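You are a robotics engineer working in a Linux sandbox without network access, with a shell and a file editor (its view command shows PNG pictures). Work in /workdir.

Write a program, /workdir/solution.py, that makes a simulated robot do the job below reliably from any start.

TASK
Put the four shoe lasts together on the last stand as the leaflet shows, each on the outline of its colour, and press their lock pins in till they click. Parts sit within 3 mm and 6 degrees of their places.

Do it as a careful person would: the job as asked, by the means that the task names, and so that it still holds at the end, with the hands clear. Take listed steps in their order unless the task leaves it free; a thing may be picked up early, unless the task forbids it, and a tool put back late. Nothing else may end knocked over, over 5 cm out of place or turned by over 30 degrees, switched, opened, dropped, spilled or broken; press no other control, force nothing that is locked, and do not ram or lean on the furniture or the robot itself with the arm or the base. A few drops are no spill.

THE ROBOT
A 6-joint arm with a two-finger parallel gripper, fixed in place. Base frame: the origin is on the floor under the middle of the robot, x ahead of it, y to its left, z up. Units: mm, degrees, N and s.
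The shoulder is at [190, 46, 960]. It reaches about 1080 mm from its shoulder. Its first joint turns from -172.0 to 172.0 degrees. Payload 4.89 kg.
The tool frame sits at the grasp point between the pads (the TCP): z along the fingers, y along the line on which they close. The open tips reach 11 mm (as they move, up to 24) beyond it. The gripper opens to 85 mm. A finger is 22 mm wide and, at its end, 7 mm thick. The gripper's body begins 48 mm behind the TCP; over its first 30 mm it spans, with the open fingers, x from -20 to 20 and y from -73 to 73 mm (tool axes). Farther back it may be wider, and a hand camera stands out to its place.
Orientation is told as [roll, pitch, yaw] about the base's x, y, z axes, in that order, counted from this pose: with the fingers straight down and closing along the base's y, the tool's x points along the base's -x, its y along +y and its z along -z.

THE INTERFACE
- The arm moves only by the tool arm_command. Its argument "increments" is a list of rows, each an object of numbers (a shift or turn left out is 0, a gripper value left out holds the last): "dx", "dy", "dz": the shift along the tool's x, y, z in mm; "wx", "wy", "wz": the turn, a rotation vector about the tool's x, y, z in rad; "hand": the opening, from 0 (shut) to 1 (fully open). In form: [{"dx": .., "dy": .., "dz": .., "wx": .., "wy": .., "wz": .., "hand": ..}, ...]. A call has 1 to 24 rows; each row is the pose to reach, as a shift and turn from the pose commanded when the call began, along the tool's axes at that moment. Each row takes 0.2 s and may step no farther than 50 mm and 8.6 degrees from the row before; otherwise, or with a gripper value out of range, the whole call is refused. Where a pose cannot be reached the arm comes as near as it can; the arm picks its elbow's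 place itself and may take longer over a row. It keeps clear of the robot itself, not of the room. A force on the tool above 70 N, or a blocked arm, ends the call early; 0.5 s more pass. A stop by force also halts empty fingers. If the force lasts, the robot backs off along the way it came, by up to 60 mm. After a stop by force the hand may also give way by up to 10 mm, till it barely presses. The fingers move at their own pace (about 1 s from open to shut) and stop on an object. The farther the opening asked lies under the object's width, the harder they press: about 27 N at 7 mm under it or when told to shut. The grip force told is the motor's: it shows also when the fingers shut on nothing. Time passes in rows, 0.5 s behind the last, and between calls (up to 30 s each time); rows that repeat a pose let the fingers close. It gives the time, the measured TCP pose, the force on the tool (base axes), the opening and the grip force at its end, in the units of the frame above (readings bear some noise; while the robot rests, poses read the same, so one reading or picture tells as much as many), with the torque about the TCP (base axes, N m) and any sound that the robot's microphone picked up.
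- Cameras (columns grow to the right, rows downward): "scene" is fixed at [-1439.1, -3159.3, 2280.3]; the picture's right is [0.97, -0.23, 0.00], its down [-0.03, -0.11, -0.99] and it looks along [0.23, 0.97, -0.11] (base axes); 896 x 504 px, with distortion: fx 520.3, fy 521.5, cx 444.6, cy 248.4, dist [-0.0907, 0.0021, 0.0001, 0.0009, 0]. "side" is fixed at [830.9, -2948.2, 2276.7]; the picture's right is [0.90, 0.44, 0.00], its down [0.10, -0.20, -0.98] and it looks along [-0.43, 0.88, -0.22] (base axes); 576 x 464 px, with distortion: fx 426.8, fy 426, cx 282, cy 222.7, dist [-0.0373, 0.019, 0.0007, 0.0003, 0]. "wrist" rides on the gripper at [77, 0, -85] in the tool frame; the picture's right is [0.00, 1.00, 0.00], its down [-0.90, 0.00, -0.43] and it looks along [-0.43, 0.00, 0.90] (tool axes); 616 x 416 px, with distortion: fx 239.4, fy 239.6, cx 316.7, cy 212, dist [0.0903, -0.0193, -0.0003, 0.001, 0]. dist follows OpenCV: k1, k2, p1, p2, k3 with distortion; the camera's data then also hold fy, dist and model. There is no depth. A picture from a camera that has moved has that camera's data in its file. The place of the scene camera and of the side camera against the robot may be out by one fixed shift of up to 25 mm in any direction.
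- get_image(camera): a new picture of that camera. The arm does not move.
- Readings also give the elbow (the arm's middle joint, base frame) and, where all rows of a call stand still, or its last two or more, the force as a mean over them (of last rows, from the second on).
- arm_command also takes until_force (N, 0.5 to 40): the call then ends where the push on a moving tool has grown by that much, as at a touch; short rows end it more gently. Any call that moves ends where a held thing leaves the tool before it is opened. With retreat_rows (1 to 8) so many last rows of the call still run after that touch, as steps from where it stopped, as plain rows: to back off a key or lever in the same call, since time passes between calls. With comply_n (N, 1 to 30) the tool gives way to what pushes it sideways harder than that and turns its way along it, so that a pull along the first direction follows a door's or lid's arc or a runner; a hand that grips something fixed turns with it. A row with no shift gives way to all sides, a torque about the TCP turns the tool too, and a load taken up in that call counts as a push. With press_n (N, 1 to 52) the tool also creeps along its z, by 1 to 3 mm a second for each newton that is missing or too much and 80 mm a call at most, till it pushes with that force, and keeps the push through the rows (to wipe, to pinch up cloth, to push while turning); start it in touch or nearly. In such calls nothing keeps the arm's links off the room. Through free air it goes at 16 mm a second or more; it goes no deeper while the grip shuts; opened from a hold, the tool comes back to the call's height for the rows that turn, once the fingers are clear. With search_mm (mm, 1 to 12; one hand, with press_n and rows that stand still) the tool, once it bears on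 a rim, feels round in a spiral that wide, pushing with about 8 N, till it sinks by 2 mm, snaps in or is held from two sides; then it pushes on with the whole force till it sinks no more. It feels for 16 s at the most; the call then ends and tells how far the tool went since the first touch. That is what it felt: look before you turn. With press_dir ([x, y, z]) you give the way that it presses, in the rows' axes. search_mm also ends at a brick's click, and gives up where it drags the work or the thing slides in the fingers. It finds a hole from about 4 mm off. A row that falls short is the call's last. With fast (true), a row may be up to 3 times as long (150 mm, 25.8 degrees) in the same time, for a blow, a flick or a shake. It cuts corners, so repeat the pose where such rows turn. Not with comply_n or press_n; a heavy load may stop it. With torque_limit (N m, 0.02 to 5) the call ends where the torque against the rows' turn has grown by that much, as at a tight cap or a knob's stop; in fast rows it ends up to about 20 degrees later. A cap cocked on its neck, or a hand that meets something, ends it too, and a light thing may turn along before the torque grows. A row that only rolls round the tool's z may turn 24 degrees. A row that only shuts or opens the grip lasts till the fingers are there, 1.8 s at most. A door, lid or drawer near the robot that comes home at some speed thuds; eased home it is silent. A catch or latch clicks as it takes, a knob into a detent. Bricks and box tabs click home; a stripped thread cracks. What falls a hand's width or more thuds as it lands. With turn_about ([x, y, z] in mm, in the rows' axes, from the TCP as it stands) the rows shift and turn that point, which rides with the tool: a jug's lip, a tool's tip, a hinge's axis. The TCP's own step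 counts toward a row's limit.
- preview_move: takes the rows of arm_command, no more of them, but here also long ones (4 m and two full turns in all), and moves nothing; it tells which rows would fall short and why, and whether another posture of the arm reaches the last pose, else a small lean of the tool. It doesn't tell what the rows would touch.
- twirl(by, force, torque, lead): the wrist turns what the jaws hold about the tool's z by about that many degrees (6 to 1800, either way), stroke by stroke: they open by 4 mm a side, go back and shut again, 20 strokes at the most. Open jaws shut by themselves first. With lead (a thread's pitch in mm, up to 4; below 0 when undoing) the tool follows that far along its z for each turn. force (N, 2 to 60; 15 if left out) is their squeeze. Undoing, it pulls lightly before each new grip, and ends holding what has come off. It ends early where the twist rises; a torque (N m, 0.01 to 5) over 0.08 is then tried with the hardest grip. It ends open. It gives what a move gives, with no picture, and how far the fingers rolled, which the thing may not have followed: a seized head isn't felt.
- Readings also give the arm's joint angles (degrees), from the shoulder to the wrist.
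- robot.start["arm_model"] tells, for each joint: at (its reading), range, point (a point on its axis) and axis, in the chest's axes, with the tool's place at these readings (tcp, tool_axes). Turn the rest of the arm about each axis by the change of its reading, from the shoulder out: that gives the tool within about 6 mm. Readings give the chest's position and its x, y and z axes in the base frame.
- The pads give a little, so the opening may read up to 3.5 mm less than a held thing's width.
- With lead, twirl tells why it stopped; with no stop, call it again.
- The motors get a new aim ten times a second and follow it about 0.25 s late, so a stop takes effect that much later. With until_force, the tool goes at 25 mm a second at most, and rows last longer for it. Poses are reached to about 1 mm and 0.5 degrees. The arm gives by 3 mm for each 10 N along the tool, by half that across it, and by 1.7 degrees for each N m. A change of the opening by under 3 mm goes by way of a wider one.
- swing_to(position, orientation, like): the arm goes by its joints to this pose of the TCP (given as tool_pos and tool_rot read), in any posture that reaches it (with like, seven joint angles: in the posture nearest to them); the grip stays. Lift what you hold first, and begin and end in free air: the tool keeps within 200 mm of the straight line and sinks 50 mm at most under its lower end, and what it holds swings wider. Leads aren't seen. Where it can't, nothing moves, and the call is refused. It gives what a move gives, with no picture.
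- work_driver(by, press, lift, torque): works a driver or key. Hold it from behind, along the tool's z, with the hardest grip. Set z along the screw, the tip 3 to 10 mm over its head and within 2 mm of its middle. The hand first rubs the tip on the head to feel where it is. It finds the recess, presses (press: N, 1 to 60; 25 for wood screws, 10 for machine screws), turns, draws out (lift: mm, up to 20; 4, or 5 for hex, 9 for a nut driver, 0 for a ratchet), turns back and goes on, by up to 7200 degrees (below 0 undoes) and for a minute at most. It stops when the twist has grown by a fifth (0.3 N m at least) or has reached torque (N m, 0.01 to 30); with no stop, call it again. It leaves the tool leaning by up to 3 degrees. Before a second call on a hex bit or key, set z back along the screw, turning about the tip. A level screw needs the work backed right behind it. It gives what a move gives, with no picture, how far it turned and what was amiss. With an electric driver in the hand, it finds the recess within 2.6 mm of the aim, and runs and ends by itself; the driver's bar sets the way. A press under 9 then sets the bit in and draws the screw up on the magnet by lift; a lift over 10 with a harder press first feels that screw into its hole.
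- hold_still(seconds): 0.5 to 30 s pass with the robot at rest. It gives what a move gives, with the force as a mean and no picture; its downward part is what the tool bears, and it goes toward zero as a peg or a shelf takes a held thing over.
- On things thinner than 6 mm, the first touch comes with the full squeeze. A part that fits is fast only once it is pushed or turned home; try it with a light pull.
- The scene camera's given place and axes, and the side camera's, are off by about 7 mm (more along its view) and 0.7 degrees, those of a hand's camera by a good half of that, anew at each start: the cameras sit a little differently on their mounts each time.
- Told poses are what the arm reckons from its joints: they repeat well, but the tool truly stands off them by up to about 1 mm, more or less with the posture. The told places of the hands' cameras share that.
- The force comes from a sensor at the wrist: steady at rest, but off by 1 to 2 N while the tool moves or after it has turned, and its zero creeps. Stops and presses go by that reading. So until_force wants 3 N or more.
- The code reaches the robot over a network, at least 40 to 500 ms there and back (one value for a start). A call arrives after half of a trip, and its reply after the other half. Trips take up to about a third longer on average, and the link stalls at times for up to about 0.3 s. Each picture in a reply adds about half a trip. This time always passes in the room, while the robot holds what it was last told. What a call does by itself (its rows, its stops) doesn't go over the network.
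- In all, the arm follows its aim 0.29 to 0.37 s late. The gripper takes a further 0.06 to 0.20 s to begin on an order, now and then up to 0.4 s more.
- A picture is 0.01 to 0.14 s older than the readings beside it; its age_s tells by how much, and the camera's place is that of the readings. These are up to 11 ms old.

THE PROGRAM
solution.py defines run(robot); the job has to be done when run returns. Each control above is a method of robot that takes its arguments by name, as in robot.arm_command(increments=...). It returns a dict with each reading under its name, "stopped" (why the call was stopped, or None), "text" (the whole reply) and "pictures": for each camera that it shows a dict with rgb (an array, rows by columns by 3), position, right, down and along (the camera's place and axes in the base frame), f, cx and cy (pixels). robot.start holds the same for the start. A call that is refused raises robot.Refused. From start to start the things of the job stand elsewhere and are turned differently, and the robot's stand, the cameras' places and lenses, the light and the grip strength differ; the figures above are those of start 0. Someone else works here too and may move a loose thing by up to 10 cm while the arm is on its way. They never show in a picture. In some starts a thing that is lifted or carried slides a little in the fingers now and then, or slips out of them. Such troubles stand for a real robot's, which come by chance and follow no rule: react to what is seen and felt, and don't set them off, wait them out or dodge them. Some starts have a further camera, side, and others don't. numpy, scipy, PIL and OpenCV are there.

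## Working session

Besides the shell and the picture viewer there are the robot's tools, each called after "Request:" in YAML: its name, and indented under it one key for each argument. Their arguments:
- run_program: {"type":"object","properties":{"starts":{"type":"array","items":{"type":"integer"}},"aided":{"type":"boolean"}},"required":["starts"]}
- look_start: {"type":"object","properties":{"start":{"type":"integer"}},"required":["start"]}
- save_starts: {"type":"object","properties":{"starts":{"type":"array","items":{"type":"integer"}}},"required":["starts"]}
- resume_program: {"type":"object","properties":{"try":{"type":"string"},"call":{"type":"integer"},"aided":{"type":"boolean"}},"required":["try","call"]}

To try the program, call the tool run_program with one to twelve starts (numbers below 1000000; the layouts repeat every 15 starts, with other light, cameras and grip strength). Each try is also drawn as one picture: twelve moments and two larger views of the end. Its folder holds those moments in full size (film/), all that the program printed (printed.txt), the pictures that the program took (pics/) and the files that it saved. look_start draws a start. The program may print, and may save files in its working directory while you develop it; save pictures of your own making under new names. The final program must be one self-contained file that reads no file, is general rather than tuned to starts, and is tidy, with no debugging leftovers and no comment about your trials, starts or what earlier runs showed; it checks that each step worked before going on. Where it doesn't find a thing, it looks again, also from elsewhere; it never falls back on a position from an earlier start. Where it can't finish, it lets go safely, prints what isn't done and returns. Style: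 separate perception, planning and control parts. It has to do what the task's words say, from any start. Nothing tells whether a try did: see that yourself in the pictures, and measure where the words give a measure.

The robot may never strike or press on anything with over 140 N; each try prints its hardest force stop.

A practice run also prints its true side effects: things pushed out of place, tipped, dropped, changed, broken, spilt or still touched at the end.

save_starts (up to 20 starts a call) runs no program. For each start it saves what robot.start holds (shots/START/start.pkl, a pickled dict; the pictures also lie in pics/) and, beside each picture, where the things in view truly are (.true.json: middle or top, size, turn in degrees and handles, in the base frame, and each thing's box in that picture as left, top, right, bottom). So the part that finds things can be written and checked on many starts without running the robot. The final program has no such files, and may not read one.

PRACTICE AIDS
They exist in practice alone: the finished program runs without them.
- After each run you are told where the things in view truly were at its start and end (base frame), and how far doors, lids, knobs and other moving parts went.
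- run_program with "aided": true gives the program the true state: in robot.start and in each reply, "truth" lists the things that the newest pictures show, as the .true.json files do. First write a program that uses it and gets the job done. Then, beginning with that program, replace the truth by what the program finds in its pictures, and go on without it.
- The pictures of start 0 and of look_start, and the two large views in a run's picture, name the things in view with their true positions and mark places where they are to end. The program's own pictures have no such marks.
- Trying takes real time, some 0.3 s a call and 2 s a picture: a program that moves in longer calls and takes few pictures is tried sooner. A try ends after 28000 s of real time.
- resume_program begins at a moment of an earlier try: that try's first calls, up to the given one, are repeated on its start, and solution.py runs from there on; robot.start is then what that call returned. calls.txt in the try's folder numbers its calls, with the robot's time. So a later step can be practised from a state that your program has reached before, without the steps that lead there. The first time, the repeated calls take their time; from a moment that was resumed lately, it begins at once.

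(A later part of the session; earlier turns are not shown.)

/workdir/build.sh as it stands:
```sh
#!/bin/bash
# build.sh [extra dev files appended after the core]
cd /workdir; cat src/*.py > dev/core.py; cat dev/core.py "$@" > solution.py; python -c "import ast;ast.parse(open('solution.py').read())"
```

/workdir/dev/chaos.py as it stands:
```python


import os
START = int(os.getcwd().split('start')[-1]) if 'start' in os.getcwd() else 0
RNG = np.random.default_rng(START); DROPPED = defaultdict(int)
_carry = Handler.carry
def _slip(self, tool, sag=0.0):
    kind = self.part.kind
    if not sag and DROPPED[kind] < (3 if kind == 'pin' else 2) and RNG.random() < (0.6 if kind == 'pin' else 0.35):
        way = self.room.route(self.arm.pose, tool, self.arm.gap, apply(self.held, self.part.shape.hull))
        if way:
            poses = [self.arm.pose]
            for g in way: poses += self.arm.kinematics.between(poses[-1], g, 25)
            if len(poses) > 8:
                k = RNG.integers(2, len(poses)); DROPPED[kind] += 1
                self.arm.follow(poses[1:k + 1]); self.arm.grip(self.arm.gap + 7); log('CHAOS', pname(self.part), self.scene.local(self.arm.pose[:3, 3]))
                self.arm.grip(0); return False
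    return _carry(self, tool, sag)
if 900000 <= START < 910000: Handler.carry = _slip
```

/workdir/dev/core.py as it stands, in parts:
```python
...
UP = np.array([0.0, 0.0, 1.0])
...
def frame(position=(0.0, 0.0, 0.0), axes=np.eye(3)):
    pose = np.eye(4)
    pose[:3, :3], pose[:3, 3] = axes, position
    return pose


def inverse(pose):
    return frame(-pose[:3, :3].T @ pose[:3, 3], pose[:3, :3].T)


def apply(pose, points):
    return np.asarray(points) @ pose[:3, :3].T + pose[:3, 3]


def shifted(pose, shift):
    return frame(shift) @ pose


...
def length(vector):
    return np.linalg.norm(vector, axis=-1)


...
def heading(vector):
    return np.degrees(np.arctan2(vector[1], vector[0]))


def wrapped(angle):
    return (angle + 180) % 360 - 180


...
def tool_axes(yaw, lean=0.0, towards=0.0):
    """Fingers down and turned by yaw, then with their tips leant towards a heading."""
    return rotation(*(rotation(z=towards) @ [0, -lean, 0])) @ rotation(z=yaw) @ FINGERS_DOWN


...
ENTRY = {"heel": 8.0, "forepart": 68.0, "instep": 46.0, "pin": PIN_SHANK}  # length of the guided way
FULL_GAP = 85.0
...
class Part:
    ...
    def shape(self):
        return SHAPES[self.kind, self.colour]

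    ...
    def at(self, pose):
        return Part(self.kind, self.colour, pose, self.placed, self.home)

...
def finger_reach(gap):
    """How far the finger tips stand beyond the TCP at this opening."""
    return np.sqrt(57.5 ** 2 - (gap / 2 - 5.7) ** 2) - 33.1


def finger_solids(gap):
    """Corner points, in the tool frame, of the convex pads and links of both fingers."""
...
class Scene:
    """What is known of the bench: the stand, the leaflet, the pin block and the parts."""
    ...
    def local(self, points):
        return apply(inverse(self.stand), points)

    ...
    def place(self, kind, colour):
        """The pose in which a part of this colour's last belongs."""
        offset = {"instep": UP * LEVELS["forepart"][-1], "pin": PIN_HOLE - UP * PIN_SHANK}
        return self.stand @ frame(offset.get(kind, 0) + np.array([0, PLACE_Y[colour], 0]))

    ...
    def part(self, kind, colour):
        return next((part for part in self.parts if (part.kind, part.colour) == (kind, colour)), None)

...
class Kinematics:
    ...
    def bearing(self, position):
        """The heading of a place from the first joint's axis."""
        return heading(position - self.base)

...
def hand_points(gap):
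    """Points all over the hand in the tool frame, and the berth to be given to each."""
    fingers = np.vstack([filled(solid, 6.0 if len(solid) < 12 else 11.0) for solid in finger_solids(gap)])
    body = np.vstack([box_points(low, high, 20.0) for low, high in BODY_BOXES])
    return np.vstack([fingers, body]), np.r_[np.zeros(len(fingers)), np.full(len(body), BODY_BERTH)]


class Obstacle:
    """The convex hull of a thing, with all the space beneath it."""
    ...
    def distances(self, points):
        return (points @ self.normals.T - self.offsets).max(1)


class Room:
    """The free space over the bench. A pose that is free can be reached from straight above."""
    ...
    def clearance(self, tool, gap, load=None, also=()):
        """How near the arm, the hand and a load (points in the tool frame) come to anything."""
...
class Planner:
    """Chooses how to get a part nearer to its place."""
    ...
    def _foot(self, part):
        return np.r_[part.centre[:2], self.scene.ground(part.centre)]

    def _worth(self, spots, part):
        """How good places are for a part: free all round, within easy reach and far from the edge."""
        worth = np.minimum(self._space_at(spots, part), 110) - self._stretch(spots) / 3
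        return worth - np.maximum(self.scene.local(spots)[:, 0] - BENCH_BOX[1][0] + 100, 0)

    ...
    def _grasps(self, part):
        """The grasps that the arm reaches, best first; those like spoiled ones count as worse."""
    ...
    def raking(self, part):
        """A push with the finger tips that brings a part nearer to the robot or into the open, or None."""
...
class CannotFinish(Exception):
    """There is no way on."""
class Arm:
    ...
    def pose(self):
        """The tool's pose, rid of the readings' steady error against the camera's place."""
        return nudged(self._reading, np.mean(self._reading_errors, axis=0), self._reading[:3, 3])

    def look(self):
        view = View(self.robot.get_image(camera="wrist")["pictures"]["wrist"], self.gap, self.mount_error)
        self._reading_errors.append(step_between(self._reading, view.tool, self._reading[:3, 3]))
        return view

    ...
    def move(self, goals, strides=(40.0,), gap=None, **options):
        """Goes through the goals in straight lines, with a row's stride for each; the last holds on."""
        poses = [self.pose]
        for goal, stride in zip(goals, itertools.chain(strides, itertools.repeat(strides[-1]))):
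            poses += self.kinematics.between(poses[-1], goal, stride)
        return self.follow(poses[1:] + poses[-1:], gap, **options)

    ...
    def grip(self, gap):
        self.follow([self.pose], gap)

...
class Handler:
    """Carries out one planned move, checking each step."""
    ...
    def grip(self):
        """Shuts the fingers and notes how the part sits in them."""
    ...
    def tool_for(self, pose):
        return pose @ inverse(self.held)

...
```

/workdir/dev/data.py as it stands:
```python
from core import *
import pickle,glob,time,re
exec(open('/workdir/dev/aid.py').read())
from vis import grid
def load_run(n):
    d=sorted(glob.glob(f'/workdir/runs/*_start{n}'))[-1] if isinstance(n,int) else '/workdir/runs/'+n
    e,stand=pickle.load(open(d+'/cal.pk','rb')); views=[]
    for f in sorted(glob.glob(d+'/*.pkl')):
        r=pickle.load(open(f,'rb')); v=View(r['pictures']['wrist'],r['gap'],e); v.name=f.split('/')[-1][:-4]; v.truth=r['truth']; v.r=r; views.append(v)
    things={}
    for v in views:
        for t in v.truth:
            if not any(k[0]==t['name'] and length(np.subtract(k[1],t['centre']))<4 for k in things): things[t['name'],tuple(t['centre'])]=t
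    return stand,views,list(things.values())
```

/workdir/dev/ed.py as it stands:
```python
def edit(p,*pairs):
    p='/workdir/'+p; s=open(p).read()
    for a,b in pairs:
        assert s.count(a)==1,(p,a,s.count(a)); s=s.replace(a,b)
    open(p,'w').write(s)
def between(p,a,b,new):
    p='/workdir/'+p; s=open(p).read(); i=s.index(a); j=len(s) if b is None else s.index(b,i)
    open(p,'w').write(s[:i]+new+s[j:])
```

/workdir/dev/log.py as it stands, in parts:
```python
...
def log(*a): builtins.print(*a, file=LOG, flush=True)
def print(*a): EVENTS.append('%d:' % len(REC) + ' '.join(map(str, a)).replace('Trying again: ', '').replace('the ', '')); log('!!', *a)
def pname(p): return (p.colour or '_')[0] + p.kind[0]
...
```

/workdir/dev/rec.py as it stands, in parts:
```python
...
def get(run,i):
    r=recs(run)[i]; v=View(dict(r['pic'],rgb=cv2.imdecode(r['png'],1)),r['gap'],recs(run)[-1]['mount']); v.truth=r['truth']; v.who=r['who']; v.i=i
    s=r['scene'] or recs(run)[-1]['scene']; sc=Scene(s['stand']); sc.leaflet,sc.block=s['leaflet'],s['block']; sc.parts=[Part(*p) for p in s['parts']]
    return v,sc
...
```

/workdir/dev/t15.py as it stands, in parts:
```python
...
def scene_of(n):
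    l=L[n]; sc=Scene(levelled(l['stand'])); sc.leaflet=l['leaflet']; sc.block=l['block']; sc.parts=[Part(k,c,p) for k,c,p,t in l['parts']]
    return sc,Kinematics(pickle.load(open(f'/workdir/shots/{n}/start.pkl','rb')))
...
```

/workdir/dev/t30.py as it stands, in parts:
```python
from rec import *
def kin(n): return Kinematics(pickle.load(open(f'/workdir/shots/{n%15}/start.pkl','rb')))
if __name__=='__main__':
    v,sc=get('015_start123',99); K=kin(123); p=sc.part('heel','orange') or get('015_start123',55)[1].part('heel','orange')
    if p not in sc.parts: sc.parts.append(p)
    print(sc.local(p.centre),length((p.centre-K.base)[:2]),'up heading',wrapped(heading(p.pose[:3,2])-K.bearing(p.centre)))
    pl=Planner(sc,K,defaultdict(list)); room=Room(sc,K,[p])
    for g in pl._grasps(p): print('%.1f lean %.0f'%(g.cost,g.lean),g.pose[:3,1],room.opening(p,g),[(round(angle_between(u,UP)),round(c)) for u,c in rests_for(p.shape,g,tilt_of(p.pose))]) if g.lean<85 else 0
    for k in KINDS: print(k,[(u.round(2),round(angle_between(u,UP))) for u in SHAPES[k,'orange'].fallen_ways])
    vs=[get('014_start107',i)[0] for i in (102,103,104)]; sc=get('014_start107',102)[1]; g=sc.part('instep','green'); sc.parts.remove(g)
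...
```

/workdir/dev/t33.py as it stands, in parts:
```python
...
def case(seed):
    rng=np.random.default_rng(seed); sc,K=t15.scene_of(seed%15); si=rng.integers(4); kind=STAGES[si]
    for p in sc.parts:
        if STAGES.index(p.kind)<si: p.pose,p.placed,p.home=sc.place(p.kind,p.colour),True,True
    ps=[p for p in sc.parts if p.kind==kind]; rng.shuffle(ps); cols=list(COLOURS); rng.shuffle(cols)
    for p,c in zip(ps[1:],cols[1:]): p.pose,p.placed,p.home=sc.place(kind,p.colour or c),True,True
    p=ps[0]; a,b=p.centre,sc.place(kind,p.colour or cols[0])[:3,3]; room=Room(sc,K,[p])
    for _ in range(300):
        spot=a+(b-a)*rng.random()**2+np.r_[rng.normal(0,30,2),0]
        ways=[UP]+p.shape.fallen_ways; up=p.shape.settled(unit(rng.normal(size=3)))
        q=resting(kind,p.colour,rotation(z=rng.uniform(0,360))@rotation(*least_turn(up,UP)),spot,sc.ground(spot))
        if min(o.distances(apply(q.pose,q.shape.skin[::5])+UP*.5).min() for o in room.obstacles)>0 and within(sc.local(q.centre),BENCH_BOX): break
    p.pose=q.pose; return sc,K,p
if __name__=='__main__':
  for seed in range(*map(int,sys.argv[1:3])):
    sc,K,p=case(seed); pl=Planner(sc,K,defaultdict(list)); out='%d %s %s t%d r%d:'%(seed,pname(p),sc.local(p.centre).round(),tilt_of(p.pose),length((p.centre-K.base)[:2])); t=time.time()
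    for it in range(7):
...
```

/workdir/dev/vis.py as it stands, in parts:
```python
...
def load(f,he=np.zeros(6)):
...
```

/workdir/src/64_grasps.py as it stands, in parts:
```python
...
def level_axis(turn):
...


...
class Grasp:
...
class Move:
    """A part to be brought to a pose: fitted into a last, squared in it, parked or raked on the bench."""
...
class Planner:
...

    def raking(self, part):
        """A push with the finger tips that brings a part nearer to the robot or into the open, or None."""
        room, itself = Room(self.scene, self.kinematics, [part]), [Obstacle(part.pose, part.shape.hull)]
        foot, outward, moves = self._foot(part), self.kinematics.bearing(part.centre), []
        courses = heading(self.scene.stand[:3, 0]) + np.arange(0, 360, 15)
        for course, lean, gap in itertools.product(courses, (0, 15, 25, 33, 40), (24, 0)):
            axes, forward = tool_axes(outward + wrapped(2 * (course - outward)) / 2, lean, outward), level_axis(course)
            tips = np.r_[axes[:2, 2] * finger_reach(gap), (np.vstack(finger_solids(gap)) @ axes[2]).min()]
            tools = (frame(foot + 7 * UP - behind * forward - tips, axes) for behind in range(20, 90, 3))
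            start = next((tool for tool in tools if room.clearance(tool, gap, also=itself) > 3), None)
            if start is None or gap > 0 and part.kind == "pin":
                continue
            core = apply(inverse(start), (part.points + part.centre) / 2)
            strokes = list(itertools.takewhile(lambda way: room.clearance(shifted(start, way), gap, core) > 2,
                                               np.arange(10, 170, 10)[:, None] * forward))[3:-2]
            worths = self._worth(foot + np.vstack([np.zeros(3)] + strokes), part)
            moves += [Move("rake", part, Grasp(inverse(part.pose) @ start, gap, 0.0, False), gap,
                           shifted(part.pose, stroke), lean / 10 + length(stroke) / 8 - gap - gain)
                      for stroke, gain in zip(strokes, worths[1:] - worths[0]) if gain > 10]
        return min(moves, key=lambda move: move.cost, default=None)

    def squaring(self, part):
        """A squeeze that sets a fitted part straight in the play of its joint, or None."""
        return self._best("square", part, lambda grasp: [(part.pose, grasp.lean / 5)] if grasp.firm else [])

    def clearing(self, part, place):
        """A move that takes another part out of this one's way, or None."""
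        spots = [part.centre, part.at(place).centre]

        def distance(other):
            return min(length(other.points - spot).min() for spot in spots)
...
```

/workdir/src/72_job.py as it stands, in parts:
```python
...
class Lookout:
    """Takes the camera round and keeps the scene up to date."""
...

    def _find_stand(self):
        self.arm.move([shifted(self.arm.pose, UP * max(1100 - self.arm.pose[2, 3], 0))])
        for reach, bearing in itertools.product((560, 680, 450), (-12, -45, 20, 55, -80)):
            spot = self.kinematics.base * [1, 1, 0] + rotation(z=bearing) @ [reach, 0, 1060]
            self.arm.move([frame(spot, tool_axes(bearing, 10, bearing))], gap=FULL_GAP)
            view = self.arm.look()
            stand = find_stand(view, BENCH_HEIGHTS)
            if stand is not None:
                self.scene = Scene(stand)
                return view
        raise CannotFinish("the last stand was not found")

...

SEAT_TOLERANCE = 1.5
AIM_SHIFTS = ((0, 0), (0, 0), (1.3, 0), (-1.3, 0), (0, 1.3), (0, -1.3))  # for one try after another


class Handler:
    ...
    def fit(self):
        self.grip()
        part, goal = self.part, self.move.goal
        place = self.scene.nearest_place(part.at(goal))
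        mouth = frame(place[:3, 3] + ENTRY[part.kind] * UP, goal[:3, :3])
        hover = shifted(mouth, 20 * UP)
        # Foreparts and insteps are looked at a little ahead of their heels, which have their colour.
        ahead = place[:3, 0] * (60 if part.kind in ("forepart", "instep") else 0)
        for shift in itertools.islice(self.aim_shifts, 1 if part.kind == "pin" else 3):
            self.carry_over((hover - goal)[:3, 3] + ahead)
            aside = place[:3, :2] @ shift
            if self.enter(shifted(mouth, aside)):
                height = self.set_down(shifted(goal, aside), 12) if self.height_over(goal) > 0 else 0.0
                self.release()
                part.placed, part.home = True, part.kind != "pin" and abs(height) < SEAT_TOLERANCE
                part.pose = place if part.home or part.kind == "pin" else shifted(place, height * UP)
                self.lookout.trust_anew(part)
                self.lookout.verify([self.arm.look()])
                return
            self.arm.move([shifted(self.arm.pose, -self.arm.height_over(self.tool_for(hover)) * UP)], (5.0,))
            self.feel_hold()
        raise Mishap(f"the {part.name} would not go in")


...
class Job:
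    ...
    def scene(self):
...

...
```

Request:
run_program:
  starts: [910001,910004]
  aided: true

```text
start 910001: the program ran to its end; ended at 1242 s after 686 calls; force stops 0; side effects: none; picture: runs/019_start910001/film.png
truly, at the start (base frame, mm): green last heel middle [915.0, 131.0, 774.0], turned -64.0 degrees; green last forepart middle [907.0, -126.0, 751.0], turned 77.0 degrees; green instep block middle [657.0, 30.0, 763.0], turned -37.0 degrees; yellow last heel middle [909.0, -445.0, 774.0], turned 112.0 degrees; yellow last forepart middle [641.0, 322.0, 751.0], turned -151.0 degrees; yellow instep block middle [756.0, -590.0, 763.0], turned 173.0 degrees; blue last heel middle [888.0, 54.0, 774.0], turned -69.0 degrees; blue last forepart middle [702.0, -463.0, 751.0], turned 150.0 degrees; blue instep block middle [938.0, 226.0, 763.0], turned -97.0 degrees; orange last heel middle [828.0, -423.0, 774.0], turned 13.0 degrees; orange last forepart middle [739.0, 171.0, 751.0], turned -153.0 degrees; orange instep block middle [961.0, -563.0, 763.0], turned -47.0 degrees; lock pin middle [613.0, 144.0, 755.0], turned 26.0 degrees; lock pin middle [578.0, 71.0, 755.0], turned -159.0 degrees; lock pin middle [736.0, -350.0, 755.0], turned -178.0 degrees; lock pin middle [655.0, -185.0, 755.0], turned -31.0 degrees
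truly, at the end (base frame, mm): green last heel middle [835.0, -3.0, 786.0], turned 180.0 degrees; green last forepart middle [772.0, -3.0, 763.0], turned -180.0 degrees; green instep block middle [785.0, -3.0, 797.0], turned -180.0 degrees; yellow last heel middle [836.0, -91.0, 786.0], turned 180.0 degrees; yellow last forepart middle [769.0, -90.0, 763.0], turned 179.0 degrees; yellow instep block middle [784.0, -91.0, 797.0], turned 180.0 degrees; blue last heel middle [837.0, -178.0, 786.0], turned 180.0 degrees; blue last forepart middle [766.0, -179.0, 763.0], turned 180.0 degrees; blue instep block middle [782.0, -178.0, 797.0], turned -180.0 degrees; orange last heel middle [839.0, -266.0, 786.0], turned 180.0 degrees; orange last forepart middle [763.0, -267.0, 763.0], turned -180.0 degrees; orange instep block middle [780.0, -266.0, 797.0], turned 180.0 degrees; lock pin middle [832.0, -91.0, 815.0], turned 27.0 degrees; lock pin middle [832.0, -3.0, 815.0], turned -160.0 degrees; lock pin middle [832.0, -266.0, 815.0], turned -179.0 degrees; lock pin middle [832.0, -178.0, 815.0], turned -37.0 degrees
placed 16 clicks 4 looks 114 t 1242.4 cpu 38 | 98:feel|114:Done: four lasts are t

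start 910004: the program ran to its end; ended at 1308 s after 741 calls; force stops 0; side effects: none; picture: runs/019_start910004/film.png
truly, at the start (base frame, mm): green last heel middle [697.0, 220.0, 774.0], turned -49.0 degrees; green last forepart middle [703.0, -678.0, 751.0], turned -170.0 degrees; green instep block middle [880.0, 156.0, 763.0], turned -85.0 degrees; yellow last heel middle [661.0, -435.0, 774.0], turned -70.0 degrees; yellow last forepart middle [537.0, 183.0, 751.0], turned 161.0 degrees; yellow instep block middle [655.0, -524.0, 763.0], turned 43.0 degrees; blue last heel middle [834.0, 70.0, 774.0], turned 111.0 degrees; blue last forepart middle [540.0, -563.0, 751.0], turned -108.0 degrees; blue instep block middle [745.0, 129.0, 763.0], turned -14.0 degrees; orange last heel middle [801.0, -365.0, 774.0], turned -166.0 degrees; orange last forepart middle [700.0, 401.0, 751.0], turned -34.0 degrees; orange instep block middle [906.0, -507.0, 763.0], turned 178.0 degrees; lock pin middle [510.0, 40.0, 755.0], turned -176.0 degrees; lock pin middle [784.0, -246.0, 755.0], turned 61.0 degrees; lock pin middle [658.0, 65.0, 755.0], turned -11.0 degrees; lock pin middle [829.0, -84.0, 755.0], turned 81.0 degrees
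truly, at the end (base frame, mm): green last heel middle [735.0, -3.0, 786.0], turned -180.0 degrees; green last forepart middle [672.0, -4.0, 763.0], turned -180.0 degrees; green instep block middle [685.0, -3.0, 797.0], turned 180.0 degrees; yellow last heel middle [736.0, -91.0, 786.0], turned 180.0 degrees; yellow last forepart middle [669.0, -92.0, 763.0], turned 180.0 degrees; yellow instep block middle [683.0, -91.0, 797.0], turned 180.0 degrees; blue last heel middle [737.0, -179.0, 786.0], turned 180.0 degrees; blue last forepart middle [666.0, -179.0, 763.0], turned 180.0 degrees; blue instep block middle [682.0, -179.0, 797.0], turned 180.0 degrees; orange last heel middle [738.0, -267.0, 786.0], turned -180.0 degrees; orange last forepart middle [663.0, -268.0, 763.0], turned -180.0 degrees; orange instep block middle [679.0, -267.0, 797.0], turned -180.0 degrees; lock pin middle [732.0, -179.0, 815.0], turned 140.0 degrees; lock pin middle [732.0, -267.0, 815.0], turned 13.0 degrees; lock pin middle [732.0, -3.0, 815.0], turned -55.0 degrees; lock pin middle [732.0, -91.0, 815.0], turned 116.0 degrees
placed 16 clicks 4 looks 122 t 1308.4 cpu 38 | 108:something has been mov|122:Done: four lasts are t
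```

```bash
cd /workdir/dev; export OMP_NUM_THREADS=1; grep -h -A5 PROBE ../runs/019*/log.txt | grep "PROBE\|slid" | cut -c1-110; python rec.py raw 132 184 185 186; python - <<'E'
from t30 import *
v,sc=get(132,187); K=kin(132)
p=[p for p in sc.pins if not p.placed][0]
print(sc.local(p.centre), apply(inverse(sc.leaflet),p.centre), (inverse(sc.leaflet)@p.pose)[:3,2], length((p.centre-K.base)[:2]))
pl=Planner(sc,K,defaultdict(list)); t=time.time(); print(pl.raking(p), time.time()-t)
room=Room(sc,K,[p]); 
for g in pl._grasps(p)[::6]: print('%.1f lean %.0f firm %d cl %.1f'%(g.cost,g.lean,g.firm,room.clearance(p.pose@g.pose,g.width)),end='; ')
print(pl._worth(pl._foot(p)[None],p))
E
```

```text
PROBE yf (-1, 0) -3.0,-0.2 -3.1,-0.1 -3.5,0.1
PROBE bf (0, -1) 0.7,-3.0 0.7,-3.1 0.4,-3.4
PROBE of (1, 0) 3.1,-0.1 3.2,-0.2 4.2,-0.0
PROBE gf (0, 1) 0.3,2.8 0.5,3.3 1.0,3.9
PROBE gi (-1, 0) -0.5,-0.2 -0.8,0.0 -1.5,-0.2 STOP z-0.8
PROBE yi (0, -1) 0.7,-3.2 0.9,-3.0 0.6,-3.7
PROBE bi (1, 0) 2.9,0.1 3.6,-0.4 4.1,-0.0
PROBE oi (0, 1) 0.8,2.7 0.8,3.0 0.5,3.7 STOP z0.3
PROBE yf (0, 1) 0.4,2.4 0.8,3.5 0.6,3.3
PROBE of (-1, 0) -3.0,0.3 -3.6,0.1 -3.6,0.2
PROBE bf (0, -1) 0.5,-2.9 0.8,-2.8 1.0,-3.8
PROBE gf (1, 0) 3.3,-0.0 3.7,0.3 4.0,0.1
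PROBE gi (0, 1) 0.9,1.7 0.4,1.9 0.8,2.5 STOP z-0.6
PROBE yi (-1, 0) 0.3,0.0 -0.3,0.0 -0.6,-0.1 STOP z-0.4
PROBE bi (0, -1) 0.7,-2.2 0.6,-2.9 0.5,-3.2 STOP z0.1
PROBE oi (1, 0) 3.3,0.1 3.8,0.1 4.2,0.2
[-125.8  217.3   -0.2] [ 83.5 226.2  11.8] [-0.7  0.6  0.4] 837.0174661516717
None 4.964094877243042
0.0 lean 67 firm 1 cl -15.9; 1.1 lean 57 firm 1 cl -17.1; 2.1 lean 77 firm 1 cl -12.9; 2.9 lean 67 firm 1 cl -30.5; 3.3 lean 77 firm 1 cl -5.8; 3.7 lean 77 firm 1 cl -5.6; 4.1 lean 57 firm 1 cl -inf; 4.5 lean 105 firm 1 cl -12.0; 5.0 lean 77 firm 0 cl -6.9; 5.4 lean 121 firm 1 cl -27.2; 6.1 lean 121 firm 1 cl -24.3; [-10.5]
```

View /workdir/m.png

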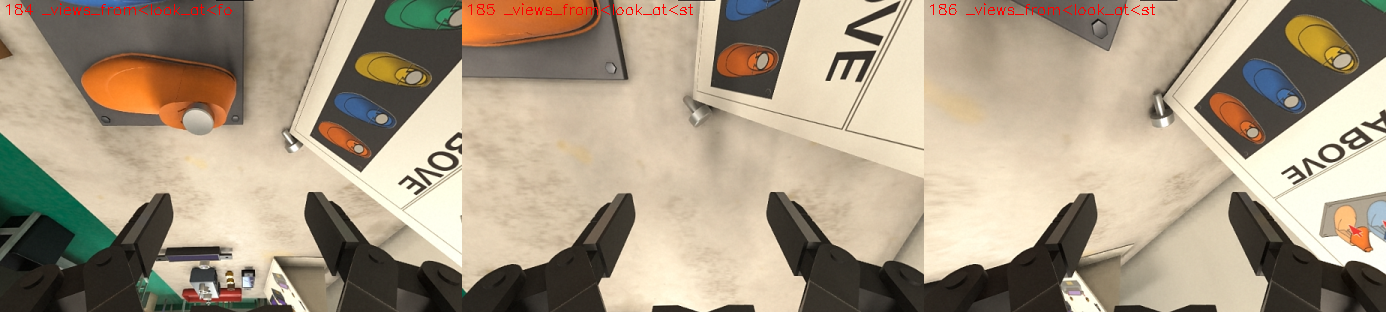

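```bash
cd /workdir; export OMP_NUM_THREADS=1; python - <<'E'
exec(open('dev/ed.py').read())
edit('src/72_job.py',
('''        mouth = frame(place[:3, 3] + ENTRY[part.kind] * UP, goal[:3, :3])
''','''        mouth = frame(apply(place, (STANDOFF.get(part.kind, 0), 0, ENTRY[part.kind])), goal[:3, :3])
'''),
('''SEAT_TOLERANCE = 1.5
''','''SEAT_TOLERANCE = 1.5
STANDOFF = {"forepart": 0.4, "instep": 1.3}  # keeps the joint face off the heel's rim; the bevels draw it in
'''))
between('src/64_grasps.py','    def raking(self, part):','    def squaring(self','''    def raking(self, part):
        """A push with the finger tips that brings a part nearer to the robot or into the open, or None."""
        room, moves = Room(self.scene, self.kinematics, [part]), []
        for course in heading(self.scene.stand[:3, 0]) + np.arange(0, 360, 15):
            strokes = np.arange(0, 170, 10)[:, None] * level_axis(course)
            gains = self._worth(self._foot(part) + strokes, part) - length(strokes) / 8
            starts = self._rake_starts(room, part, course) if gains[3:].max() > gains[0] + 4 else ()
            for start, gap in itertools.islice(starts, 4):
                core = apply(inverse(start), (part.points + part.centre) / 2)
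                free = itertools.takewhile(lambda way: room.clearance(shifted(start, way), gap, core) > 2, strokes)
                grasp = Grasp(inverse(part.pose) @ start, gap, 0.0, False)
                moves += [Move("rake", part, grasp, gap, shifted(part.pose, stroke), -gap - gain)
                          for stroke, gain in list(zip(free, gains))[3:-2] if gain > gains[0] + 4]
        return min(moves, key=lambda move: move.cost, default=None)

    def _rake_starts(self, room, part, course):
        """Free poses and finger gaps from which a part can be pushed along a course, the plainest first."""
        itself, outward = [Obstacle(part.pose, part.shape.hull)], self.kinematics.bearing(part.centre)
        leans = [(0, 0), (15, 0), (25, 0), (33, 0), (40, 0), (25, 70), (25, -70), (40, 45), (40, -45)]
        stances = [(0, 0), (0, 90), (0, -90)] if part.kind == "pin" else [(24, 0), (0, 0)]
        for (gap, turn), (lean, side) in itertools.product(stances, leans):
            axes = tool_axes(outward + wrapped(2 * (course - outward)) / 2 + turn, lean, outward + side)
            tips = np.r_[axes[:2, 2] * finger_reach(gap), (np.vstack(finger_solids(gap)) @ axes[2]).min()]
            for behind in range(18, 45 if part.kind == "pin" else 90, 3):
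                tool = frame(self._foot(part) + 5 * UP - behind * level_axis(course) - tips, axes)
                if room.clearance(tool, gap, also=itself) > 3:
                    yield tool, gap
                    break

''')
edit('dev/t33.py',('si=rng.integers(4);','si=rng.integers(4) if seed<1000 else 3;'),
('''    p.pose=q.pose; return''','''    if seed>=1000:
        free=lambda q:min(o.distances(apply(q.pose,q.shape.skin[::5])+UP*.5).min() for o in room.obstacles)>0
        d=level_axis(rng.uniform(0,360))
        for _ in range(70):
            if not free(q.at(shifted(q.pose,d))): break
            q.pose=shifted(q.pose,d)
        else: return None
    p.pose=q.pose; return'''),
('    sc,K,p=case(seed); pl','    if case(seed) is None: continue\n    sc,K,p=case(seed); pl'))
E
./build.sh dev/log.py dev/chaos.py dev/probe.py; cd dev; python - <<'E'
from t30 import *
v,sc=get(132,187); K=kin(132)
p=[p for p in sc.pins if not p.placed][0]
pl=Planner(sc,K,defaultdict(list)); t=time.time(); m=pl.raking(p); print(m and (m.cost, sc.local(m.part.at(m.goal).centre)), time.time()-t)
E
timeout 540 python t33.py 1000 1200 > mc1.txt & timeout 540 python t33.py 1200 1400 > mc2.txt; wait; cat mc1.txt mc2.txt | wc -l; cat mc1.txt mc2.txt | grep -c rake; cat mc1.txt mc2.txt | grep "STUCK\|LOOP"
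```

```text
(np.float64(-14.975987889773059), array([-77.5, 204.4,  -0.2])) 3.1648104190826416
150
6
1078 _p [-43. -23.  12.] t68 r800: STUCK 12s
1089 _p [-21.  99.  12.] t68 r738: STUCK 8s
1169 _p [11. 81. 12.] t89 r677: STUCK 9s
1198 _p [-20. -12.  12.] t68 r777: STUCK 10s
1220 _p [-33.  16.  12.] t68 r752: STUCK 7s
1260 _p [-18.  98.  12.] t68 r697: STUCK 8s
1262 _p [-3. 11.  8.] t179 r721: STUCK 15s
1287 _p [-115.  120.    0.] t68 r796: STUCK 6s
1348 _p [-36.  17.  12.] t68 r796: STUCK 11s
1371 _p [37. 83. 12.] t68 r687: STUCK 8s
1379 _p [-22. -13.  12.] t68 r686: STUCK 10s
1398 _p [56. 84. 12.] t89 r567: STUCK 6s
```

```bash
cd /workdir/dev; export OMP_NUM_THREADS=1; python - <<'E'
from t33 import *
sc,K,p=case(1089); room=Room(sc,K,[p])
for y in (-88.5,-0.5,87.5):
  for yaw in (0,90):
    ax=tool_axes(heading(-sc.stand[:3,0])+yaw)
    print(y,yaw,[round(room.clearance(frame(apply(sc.stand,(x,y,5+finger_reach(0))),ax),0),1) for x in range(-70,100,15)])
E
```

```text
-88.5 0 [np.float64(6.4), np.float64(2.1), np.float64(-4.9), np.float64(-8.6), np.float64(-7.7), np.float64(-4.9), np.float64(-1.9), np.float64(0.8), np.float64(5.0), np.float64(5.0), np.float64(5.0), np.float64(5.0)]
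-88.5 90 [np.float64(9.4), np.float64(5.0), np.float64(5.0), np.float64(5.0), np.float64(5.0), np.float64(5.0), np.float64(5.0), np.float64(5.0), np.float64(5.0), np.float64(5.0), np.float64(5.0), np.float64(5.0)]
-0.5 0 [np.float64(6.4), np.float64(2.1), np.float64(-4.9), np.float64(-8.6), np.float64(-7.7), np.float64(-4.9), np.float64(-2.5), np.float64(-1.1), np.float64(4.0), np.float64(5.0), np.float64(5.0), np.float64(5.0)]
-0.5 90 [np.float64(9.4), np.float64(5.0), np.float64(5.0), np.float64(5.0), np.float64(5.0), np.float64(5.0), np.float64(5.0), np.float64(5.0), np.float64(5.0), np.float64(5.0), np.float64(5.0), np.float64(5.0)]
87.5 0 [np.float64(6.4), np.float64(2.3), np.float64(-4.9), np.float64(-7.8), np.float64(-7.5), np.float64(-4.9), np.float64(-3.1), np.float64(-2.4), np.float64(2.2), np.float64(5.0), np.float64(5.0), np.float64(5.0)]
87.5 90 [np.float64(9.4), np.float64(5.0), np.float64(5.0), np.float64(5.0), np.float64(4.9), np.float64(4.9), np.float64(5.0), np.float64(5.0), np.float64(5.0), np.float64(5.0), np.float64(5.0), np.float64(5.0)]
```

```bash
cd /workdir; export OMP_NUM_THREADS=1; python - <<'E'
exec(open('dev/ed.py').read())
between('src/64_grasps.py','    def _rake_starts(self','    def squaring(self','''    def _rake_starts(self, room, part, course):
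        """Free poses and finger gaps from which a part can be pushed along a course, the plainest first."""
        itself, outward = Obstacle(part.pose, part.shape.hull), self.kinematics.bearing(part.centre)
        leans = [(0, 0), (15, 0), (25, 0), (33, 0), (40, 0), (25, 70), (25, -70), (40, 45), (40, -45)]
        stances = [(0, 90), (0, -90), (0, 0)] if part.kind == "pin" else [(24, 0), (0, 0), (0, 90), (0, -90)]
        for (gap, turn), (lean, side) in itertools.product(stances, leans):
            axes = tool_axes(outward + wrapped(2 * (course - outward)) / 2 + turn, lean, outward + side)
            hand = hand_points(gap)[0] @ axes.T
            over = self._foot(part) - np.r_[axes[:2, 2] * finger_reach(gap), hand[:, 2].min() - 5]
            behind = next(spot for spot in (over - way * level_axis(course) for way in itertools.count(15, 3))
                          if itself.distances(hand + spot).min() > 4)
            tools = (frame(behind + aside * level_axis(course + 90), axes)
                     for aside in ((0, 3, -3, 6, -6, 9, -9) if turn else (0,)))
            free = (tool for tool in tools if room.clearance(tool, gap, also=[itself]) > 2.5)
            yield from ((tool, gap) for tool in itertools.islice(free, 2))

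''')
edit('src/64_grasps.py',('itertools.islice(starts, 4)','itertools.islice(starts, 8)'))
E
./build.sh dev/log.py dev/chaos.py dev/probe.py; cd dev; (for s in 1078 1089 1169 1198 1220 1260 133 136 364; do python t33.py $s $((s+1)); done) > mc1.txt & (for s in 1262 1287 1348 1371 1379 1398 222 379 40; do python t33.py $s $((s+1)); done) > mc2.txt; wait; cat mc1.txt mc2.txt
```

```text
1078 _p [-43. -23.  12.] t68 r800: STUCK 12s
1089 _p [-21.  99.  12.] t68 r738: rake fit 7s
1169 _p [11. 81. 12.] t89 r677: rake park fit 11s
1198 _p [-20. -12.  12.] t68 r777: rake fit 7s
1220 _p [-33.  16.  12.] t68 r752: rake park fit 8s
1260 _p [-18.  98.  12.] t68 r697: rake fit 7s
133 bi [-83.  10.   6.] t104 r842: STUCK 7s
136 _p [67.  3. 12.] t68 r458: rake fit 4s
364 oi [-291.  273.    7.] t104 r1028: rake park fit 3s
1262 _p [-3. 11.  8.] t179 r721: rake park fit 27s
1287 _p [-115.  120.    0.] t68 r796: rake fit 6s
1348 _p [-36.  17.  12.] t68 r796: rake fit 9s
1371 _p [37. 83. 12.] t68 r687: rake park fit 8s
1379 _p [-22. -13.  12.] t68 r686: rake fit 6s
1398 _p [56. 84. 12.] t89 r567: rake park fit 7s
222 gf [-281.  404.   -1.] t0 r1054: park-bi STUCK 4s
379 oi [-231.  244.    7.] t105 r963: rake STUCK 5s
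40 yi [-153.  386.    5.] t103 r988: rake park fit 3s
```

```bash
cd /workdir; cat > dev/valley.py <<'E'


DROPS = []; RNG = np.random.default_rng(int(time.time()))
_carry = Handler.carry
def _slip(self, tool, sag=0.0):
    if not sag and self.part.kind == 'pin' and self.move.action == 'fit' and len(DROPS) <= sum(p.placed for p in self.scene.pins):
        spot = apply(self.scene.stand, (RNG.uniform(-40, 30), RNG.choice([-88, 0, 88]) + RNG.uniform(-25, 25), 88))
        DROPS.append(spot)
        _carry(self, self.tool_for(frame(spot, self.move.goal[:3, :3])))
        self.arm.grip(self.arm.gap + 7); log('CHAOS', pname(self.part), self.scene.local(self.arm.pose[:3, 3]))
        self.arm.grip(0); return False
    return _carry(self, tool, sag)
Handler.carry = _slip
E
./build.sh dev/log.py dev/valley.py; for r in 019_start910004 018_start133; do t=$(grep -B3 -m1 "MOVE fit _p\|MOVE park _p" runs/$r/log.txt | grep -o " t[0-9]* " | tail -1 | tr -d ' t'); echo $r $t; grep -n "" runs/$r/calls.txt | grep " $t\.\| $((t-1))\." | cut -c1-120; done
```

```text
019_start910004 935
559:559 934.0 s arm_command
560:560 935.2 s arm_command
561:561 935.2 s get_image
018_start133 646
327:327 646.1 s arm_command
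328:328 646.2 s get_image
```

Request:
resume_program:
  try: "019_start910004"
  call: 561
  aided: true

```text
start 910004: the program ran to its end; ended at 1007 s after 33 calls; force stops 1, the hardest at 96 N; side effects: none; picture: runs/020_start910004/film.png
truly, at the start (base frame, mm): green last heel middle [697.0, 220.0, 774.0], turned -49.0 degrees; green last forepart middle [703.0, -678.0, 751.0], turned -170.0 degrees; green instep block middle [880.0, 156.0, 763.0], turned -85.0 degrees; yellow last heel middle [661.0, -435.0, 774.0], turned -70.0 degrees; yellow last forepart middle [537.0, 183.0, 751.0], turned 161.0 degrees; yellow instep block middle [655.0, -524.0, 763.0], turned 43.0 degrees; blue last heel middle [834.0, 70.0, 774.0], turned 111.0 degrees; blue last forepart middle [540.0, -563.0, 751.0], turned -108.0 degrees; blue instep block middle [745.0, 129.0, 763.0], turned -14.0 degrees; orange last heel middle [801.0, -365.0, 774.0], turned -166.0 degrees; orange last forepart middle [700.0, 401.0, 751.0], turned -34.0 degrees; orange instep block middle [906.0, -507.0, 763.0], turned 178.0 degrees; lock pin middle [510.0, 40.0, 755.0], turned -176.0 degrees; lock pin middle [784.0, -246.0, 755.0], turned 61.0 degrees; lock pin middle [658.0, 65.0, 755.0], turned -11.0 degrees; lock pin middle [829.0, -84.0, 755.0], turned 81.0 degrees
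truly, at the end (base frame, mm): green last heel middle [735.0, -3.0, 786.0], turned -180.0 degrees; green last forepart middle [672.0, -4.0, 763.0], turned -180.0 degrees; green instep block middle [686.0, -4.0, 797.0], turned -180.0 degrees; yellow last heel middle [736.0, -91.0, 786.0], turned -180.0 degrees; yellow last forepart middle [669.0, -92.0, 763.0], turned 180.0 degrees; yellow instep block middle [684.0, -91.0, 797.0], turned 180.0 degrees; blue last heel middle [737.0, -179.0, 786.0], turned 180.0 degrees; blue last forepart middle [666.0, -179.0, 763.0], turned -180.0 degrees; blue instep block middle [682.0, -179.0, 797.0], turned 180.0 degrees; orange last heel middle [738.0, -267.0, 786.0], turned -180.0 degrees; orange last forepart middle [663.0, -268.0, 763.0], turned 180.0 degrees; orange instep block middle [679.0, -268.0, 797.0], turned 180.0 degrees
placed None clicks 0 looks 15 t 1006.6 cpu 7 | 15:Not done, as last stand
```

Request:
resume_program:
  try: "018_start133"
  call: 328
  aided: true

```text
start 133: the program ran to its end; ended at 719 s after 33 calls; force stops 1, the hardest at 70 N; side effects: none; picture: runs/021_start133/film.png
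truly, at the start (base frame, mm): green last heel middle [800.0, 421.0, 774.0], turned 101.0 degrees; green last forepart middle [613.0, -270.0, 751.0], turned 112.0 degrees; green instep block middle [1016.0, 195.0, 763.0], turned -73.0 degrees; yellow last heel middle [953.0, -289.0, 774.0], turned 56.0 degrees; yellow last forepart middle [930.0, 385.0, 751.0], turned 176.0 degrees; yellow instep block middle [805.0, -351.0, 763.0], turned 89.0 degrees; blue last heel middle [815.0, 167.0, 774.0], turned -163.0 degrees; blue last forepart middle [656.0, -469.0, 751.0], turned 154.0 degrees; blue instep block middle [926.0, -19.0, 763.0], turned 121.0 degrees; orange last heel middle [593.0, -373.0, 774.0], turned 68.0 degrees; orange last forepart middle [652.0, 164.0, 751.0], turned 44.0 degrees; orange instep block middle [912.0, -507.0, 763.0], turned 98.0 degrees; lock pin middle [799.0, 248.0, 755.0], turned -99.0 degrees; lock pin middle [753.0, 168.0, 755.0], turned -24.0 degrees; lock pin middle [563.0, -160.0, 755.0], turned 79.0 degrees; lock pin middle [875.0, -129.0, 755.0], turned -95.0 degrees
truly, at the end (base frame, mm): green last heel middle [835.0, 47.0, 786.0], turned 179.0 degrees; green last forepart middle [771.0, 47.0, 763.0], turned -180.0 degrees; green instep block middle [786.0, 47.0, 797.0], turned 179.0 degrees; yellow last heel middle [836.0, -41.0, 786.0], turned -180.0 degrees; yellow last forepart middle [768.0, -41.0, 763.0], turned -180.0 degrees; yellow instep block middle [783.0, -41.0, 797.0], turned 180.0 degrees; blue last heel middle [837.0, -129.0, 786.0], turned -180.0 degrees; blue last forepart middle [766.0, -130.0, 763.0], turned -180.0 degrees; blue instep block middle [781.0, -129.0, 797.0], turned -180.0 degrees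; orange last heel middle [838.0, -217.0, 786.0], turned -180.0 degrees; orange last forepart middle [763.0, -218.0, 763.0], turned -179.0 degrees; orange instep block middle [779.0, -217.0, 797.0], turned 180.0 degrees
placed None clicks 0 looks 15 t 718.4 cpu 4 | 15:Not done, as last stand
```

```bash
cd /workdir; grep -v LOOK runs/020_start910004/log.txt | cut -c1-170 | cat -n | grep -i "force\|row\|OUT"; grep -v LOOK runs/021_start133/log.txt | cut -c1-170 | cat -n | grep -i "force\|row\|OUT"; cat src/35_stand.py | head -60; grep -h -c "_find_stand" runs/01[0-9]*/log.txt | sort | uniq -c; cd dev; python - <<'E'
import t15
from core import *
import pickle
for n in range(15):
    sc,K=t15.scene_of(n); s=pickle.load(open(f'/workdir/shots/{n}/start.pkl','rb')); print(n,sc.stand[:3,3].round(),round(heading(sc.stand[:3,0])),np.round(s['tool_pos']),K.base.round(),end=' | ')
E
```

```text
    10	    _find_stand<begin t979  short [  59.9 -115.7    1.6    1.6    0.9   -7.5] F [-0.1 -4.   1.7] gap 74.3 0.0 row 10: the force on the tool passed   
     1	    _find_stand<begin t648  short [ -1.1   0.5 -17.1  -0.1  -0.2  -0.1] F [-3.9  5.   0.8] gap 85.1 0.1   OUTOFREACH
    10	    _find_stand<begin t690  short [ 33.7 -54.2   3.    1.4   0.   -2.2] F [-2.  -3.5  3.3] gap 78.1 0.4 row 12: the force on the tool passed   
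# ======================================================================================
# Perception: the stand and the camera's mount
# ======================================================================================

def painted_line_pixels(view, colour):
    """Pixels of thin lines of this colour on a dark ground."""
    ground = cv2.morphologyEx(view.grey, cv2.MORPH_OPEN, np.ones((7, 7), np.uint8))
    along, across = view.tint(colour)
    line = (view.grey > 1.15 * ground + 6) & (along > 16) & (np.abs(across) < 0.25 * along)
    solid = cv2.erode((along > 16).astype(np.uint8), np.ones((7, 7), np.uint8))
    return np.argwhere(line & ~grown(solid, 6) & ~view.hand)[:, ::-1].astype(float)


def vote_for_stand(view, heights):
    """The stand pose that most line pixels agree with, roughly, or None."""
    cell, cells = 8.0, 200
    lines = {colour: painted_line_pixels(view, colour) for colour in COLOURS}
    lines = {colour: px[::len(px) // 70 + 1] for colour, px in lines.items() if len(px) > 20}
    if len(lines) < 2:
        return None
    best_votes, best = 0, None
    corner = view.eye[:2] - cell * cells / 2
    for z in heights:
        seen = {colour: view.on_level(px, z)[:, None, :2] - corner for colour, px in lines.items()}
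        for yaw in range(0, 360, 3):
            axes = rotation(z=yaw)
            origins = np.vstack([(points - OUTLINES[colour][::3] @ axes[:2].T).reshape(-1, 2)
                                 for colour, points in seen.items()])
            at = np.floor(origins / cell).astype(int)
            at = at[((at >= 0) & (at < cells)).all(1)]
            votes = np.bincount(at[:, 0] * cells + at[:, 1], minlength=1)
            if votes.max() > best_votes:
                place = corner + cell * (np.array(divmod(votes.argmax(), cells)) + 0.5)
                best_votes, best = votes.max(), frame((*place, z), axes)
    return best


def outline_misses(view, stand, reach, hidden):
    """Outline points, their normals in the picture and how far off the painted lines run."""
    found = []
    offsets = np.arange(-reach - 5, reach + 5.1, 0.5)
    for colour, outline in OUTLINES.items():
        points = apply(stand, outline)
        pixels = view.project(points)
        normals = unit(np.roll(pixels, 1, 0) - np.roll(pixels, -1, 0))[:, ::-1] * [1, -1]
        profile = profile_pixels(pixels, normals, offsets)
        along, across = view.tint(colour, profile)
        along = along - np.percentile(along, 25, axis=1, keepdims=True)
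        across = across - np.median(across, axis=1, keepdims=True)
        index, miss = peak_offsets(ndimage.gaussian_filter1d(along, 1.5), offsets, 10, 7, 0.4)
        row = np.arange(len(points))
        peak = along[row, index]
        good = ((peak > 14) & (np.abs(across[row, index]) < 0.35 * peak)
                & (np.abs(along[row, index - 10]) < 0.3 * peak)
                & (np.abs(along[row, index + 10]) < 0.3 * peak)
                & view.shows(profile, hidden).all(1) & (view.depth(points) > 60))
        found.append((points[good], normals[good], miss[good]))
    return [np.concatenate(column) for column in zip(*found)]


     38 3
0 [714. -86. 752.] 180 [ 360. -439. 1073.] [ 60.   0. 960.] | 1 [ 564. -135.  753.] 180 [ 516. -291.  995.] [ 60.   0. 960.] | 2 [ 764. -136.  752.] 180 [ 430. -253. 1010.] [ 60.   0. 960.] | 3 [ 586. -353.  753.] 135 [ 472. -131. 1070.] [ 60.  -0. 960.] | 4 [765.  16. 753.] -180 [ 419.  401. 1030.] [ 60.  -0. 960.] | 5 [ 764. -135.  752.] 180 [ 320. -375. 1042.] [ 60.   0. 960.] | 6 [765. -85. 752.] 180 [369. 284. 993.] [ 60.   0. 960.] | 7 [ 765. -135.  752.] 180 [ 379. -374. 1030.] [ 60.   0. 960.] | 8 [765. -35. 752.] 180 [ 595. -212. 1032.] [ 60.  -0. 960.] | 9 [765. -36. 752.] -180 [ 479. -355. 1066.] [ 60.   0. 960.] | 10 [ 714. -185.  752.] 180 [ 239. -396. 1088.] [ 60.   0. 960.] | 11 [ 813. -134.  753.] 180 [ 560.   16. 1052.] [ 60.   0. 960.] | 12 [714. -85. 752.] 180 [ 604.  -13. 1061.] [ 60.   0. 960.] | 13 [815. -84. 752.] -180 [ 347.  272. 1010.] [ 60.  -0. 960.] | 14 [ 714. -134.  752.] -180 [ 434.  -86. 1001.] [ 60.  -0. 960.] | 
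```

```bash
cd /workdir; python - <<'E'
exec(open('dev/ed.py').read())
edit('src/72_job.py',('''        for reach, bearing in itertools.product((560, 680, 450), (-12, -45, 20, 55, -80)):''','''        for (reach, lean), bearing in itertools.product(((560, 10), (560, 30), (450, 0)), (-12, -45, 15)):'''),
('tool_axes(bearing, 10, bearing))], gap=FULL_GAP)','tool_axes(bearing, lean, bearing))], gap=FULL_GAP)'),
('''    def _find_stand(self):
''','''    def _find_stand(self):
        """Looks for the stand from high up and close to the robot, as the room is not known yet."""
'''))
E
cat > dev/resume.py <<'E'


import glob, os
_begin = Lookout.begin
def _resume(self):
    t = self.arm.robot.start['t']
    if t < 1: return _begin(self)
    st = os.getcwd().split('start')[-1]
    for f in sorted(glob.glob(f'/workdir/runs/*_start{st}/rec.pk')):
        for r in pickle.load(open(f, 'rb')):
            if r['scene'] and abs(r['t'] - t) < 1.5 and length((r['pose'] - self.arm.pose)[:3, 3]) < 3:
                s = r['scene']; self.scene = sc = Scene(s['stand']); sc.leaflet, sc.block = s['leaflet'], s['block']; sc.parts = [Part(*p) for p in s['parts']]
                self.arm.mount_error = r['mount']; self.arm.look(); return
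    raise CannotFinish('no record')
Lookout.begin = _resume
E
./build.sh dev/log.py dev/resume.py dev/valley.py
```

```text
(no output)
```

Request:
resume_program:
  try: "019_start910004"
  call: 561
  aided: true

```text
start 910004: the program ran to its end; ended at 4332 s after 1080 calls; force stops 0; side effects: none; picture: runs/022_start910004/film.png
truly, at the start (base frame, mm): green last heel middle [697.0, 220.0, 774.0], turned -49.0 degrees; green last forepart middle [703.0, -678.0, 751.0], turned -170.0 degrees; green instep block middle [880.0, 156.0, 763.0], turned -85.0 degrees; yellow last heel middle [661.0, -435.0, 774.0], turned -70.0 degrees; yellow last forepart middle [537.0, 183.0, 751.0], turned 161.0 degrees; yellow instep block middle [655.0, -524.0, 763.0], turned 43.0 degrees; blue last heel middle [834.0, 70.0, 774.0], turned 111.0 degrees; blue last forepart middle [540.0, -563.0, 751.0], turned -108.0 degrees; blue instep block middle [745.0, 129.0, 763.0], turned -14.0 degrees; orange last heel middle [801.0, -365.0, 774.0], turned -166.0 degrees; orange last forepart middle [700.0, 401.0, 751.0], turned -34.0 degrees; orange instep block middle [906.0, -507.0, 763.0], turned 178.0 degrees; lock pin middle [510.0, 40.0, 755.0], turned -176.0 degrees; lock pin middle [784.0, -246.0, 755.0], turned 61.0 degrees; lock pin middle [658.0, 65.0, 755.0], turned -11.0 degrees; lock pin middle [829.0, -84.0, 755.0], turned 81.0 degrees
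truly, at the end (base frame, mm): green last heel middle [735.0, -3.0, 786.0], turned -178.0 degrees; green last forepart middle [672.0, -7.0, 763.0], turned -178.0 degrees; green instep block middle [686.0, -5.0, 797.0], turned -177.0 degrees; yellow last heel middle [736.0, -91.0, 786.0], turned 180.0 degrees; yellow last forepart middle [669.0, -91.0, 763.0], turned 179.0 degrees; yellow instep block middle [683.0, -91.0, 797.0], turned 179.0 degrees; blue last heel middle [737.0, -179.0, 786.0], turned 180.0 degrees; blue last forepart middle [666.0, -179.0, 763.0], turned 180.0 degrees; blue instep block middle [681.0, -180.0, 797.0], turned -180.0 degrees; orange last heel middle [738.0, -267.0, 786.0], turned -180.0 degrees; orange last forepart middle [663.0, -268.0, 763.0], turned 180.0 degrees; orange instep block middle [679.0, -268.0, 797.0], turned -180.0 degrees; lock pin middle [857.0, 482.0, 752.0], turned 56.0 degrees; last leaflet middle [995.0, -171.0, 873.0], turned -95.0 degrees; pin block middle [520.0, -135.0, 749.0], turned -90.0 degrees
placed 15 clicks 3 looks 431 t 4331.8 cpu 1168 | pped out of|40:something has been move|41:lock pin slipped out of|117:lock pin slipped out o|154:lock pin slipped out o|182:lock pin slipped out o|287:lock pin slipped out o|431:Not done, as a pin is
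```

Request:
resume_program:
  try: "018_start133"
  call: 328
  aided: true

```text
start 133: the program ran to its end; ended at 1639 s after 403 calls; force stops 0; side effects: none; picture: runs/023_start133/film.png
truly, at the start (base frame, mm): green last heel middle [800.0, 421.0, 774.0], turned 101.0 degrees; green last forepart middle [613.0, -270.0, 751.0], turned 112.0 degrees; green instep block middle [1016.0, 195.0, 763.0], turned -73.0 degrees; yellow last heel middle [953.0, -289.0, 774.0], turned 56.0 degrees; yellow last forepart middle [930.0, 385.0, 751.0], turned 176.0 degrees; yellow instep block middle [805.0, -351.0, 763.0], turned 89.0 degrees; blue last heel middle [815.0, 167.0, 774.0], turned -163.0 degrees; blue last forepart middle [656.0, -469.0, 751.0], turned 154.0 degrees; blue instep block middle [926.0, -19.0, 763.0], turned 121.0 degrees; orange last heel middle [593.0, -373.0, 774.0], turned 68.0 degrees; orange last forepart middle [652.0, 164.0, 751.0], turned 44.0 degrees; orange instep block middle [912.0, -507.0, 763.0], turned 98.0 degrees; lock pin middle [799.0, 248.0, 755.0], turned -99.0 degrees; lock pin middle [753.0, 168.0, 755.0], turned -24.0 degrees; lock pin middle [563.0, -160.0, 755.0], turned 79.0 degrees; lock pin middle [875.0, -129.0, 755.0], turned -95.0 degrees
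truly, at the end (base frame, mm): green last heel middle [835.0, 47.0, 786.0], turned 179.0 degrees; green last forepart middle [772.0, 47.0, 763.0], turned -180.0 degrees; green instep block middle [785.0, 48.0, 797.0], turned 180.0 degrees; yellow last heel middle [836.0, -41.0, 786.0], turned 179.0 degrees; yellow last forepart middle [768.0, -41.0, 763.0], turned -180.0 degrees; yellow instep block middle [784.0, -41.0, 797.0], turned -180.0 degrees; blue last heel middle [838.0, -129.0, 786.0], turned -179.0 degrees; blue last forepart middle [767.0, -130.0, 763.0], turned -179.0 degrees; blue instep block middle [782.0, -130.0, 797.0], turned -179.0 degrees; orange last heel middle [838.0, -217.0, 786.0], turned -179.0 degrees; orange last forepart middle [763.0, -218.0, 763.0], turned -180.0 degrees; orange instep block middle [779.0, -217.0, 797.0], turned 180.0 degrees; lock pin middle [832.0, -217.0, 815.0], turned 163.0 degrees; lock pin middle [832.0, 47.0, 815.0], turned 166.0 degrees; lock pin middle [832.0, -129.0, 815.0], turned 79.0 degrees; lock pin middle [832.0, -41.0, 815.0], turned 80.0 degrees
placed 16 clicks 4 looks 81 t 1639.4 cpu 108 | 5:lock pin slipped out of |14:lock pin slipped out of|37:lock pin slipped out of|60:lock pin slipped out of|81:Done: four lasts are to
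```

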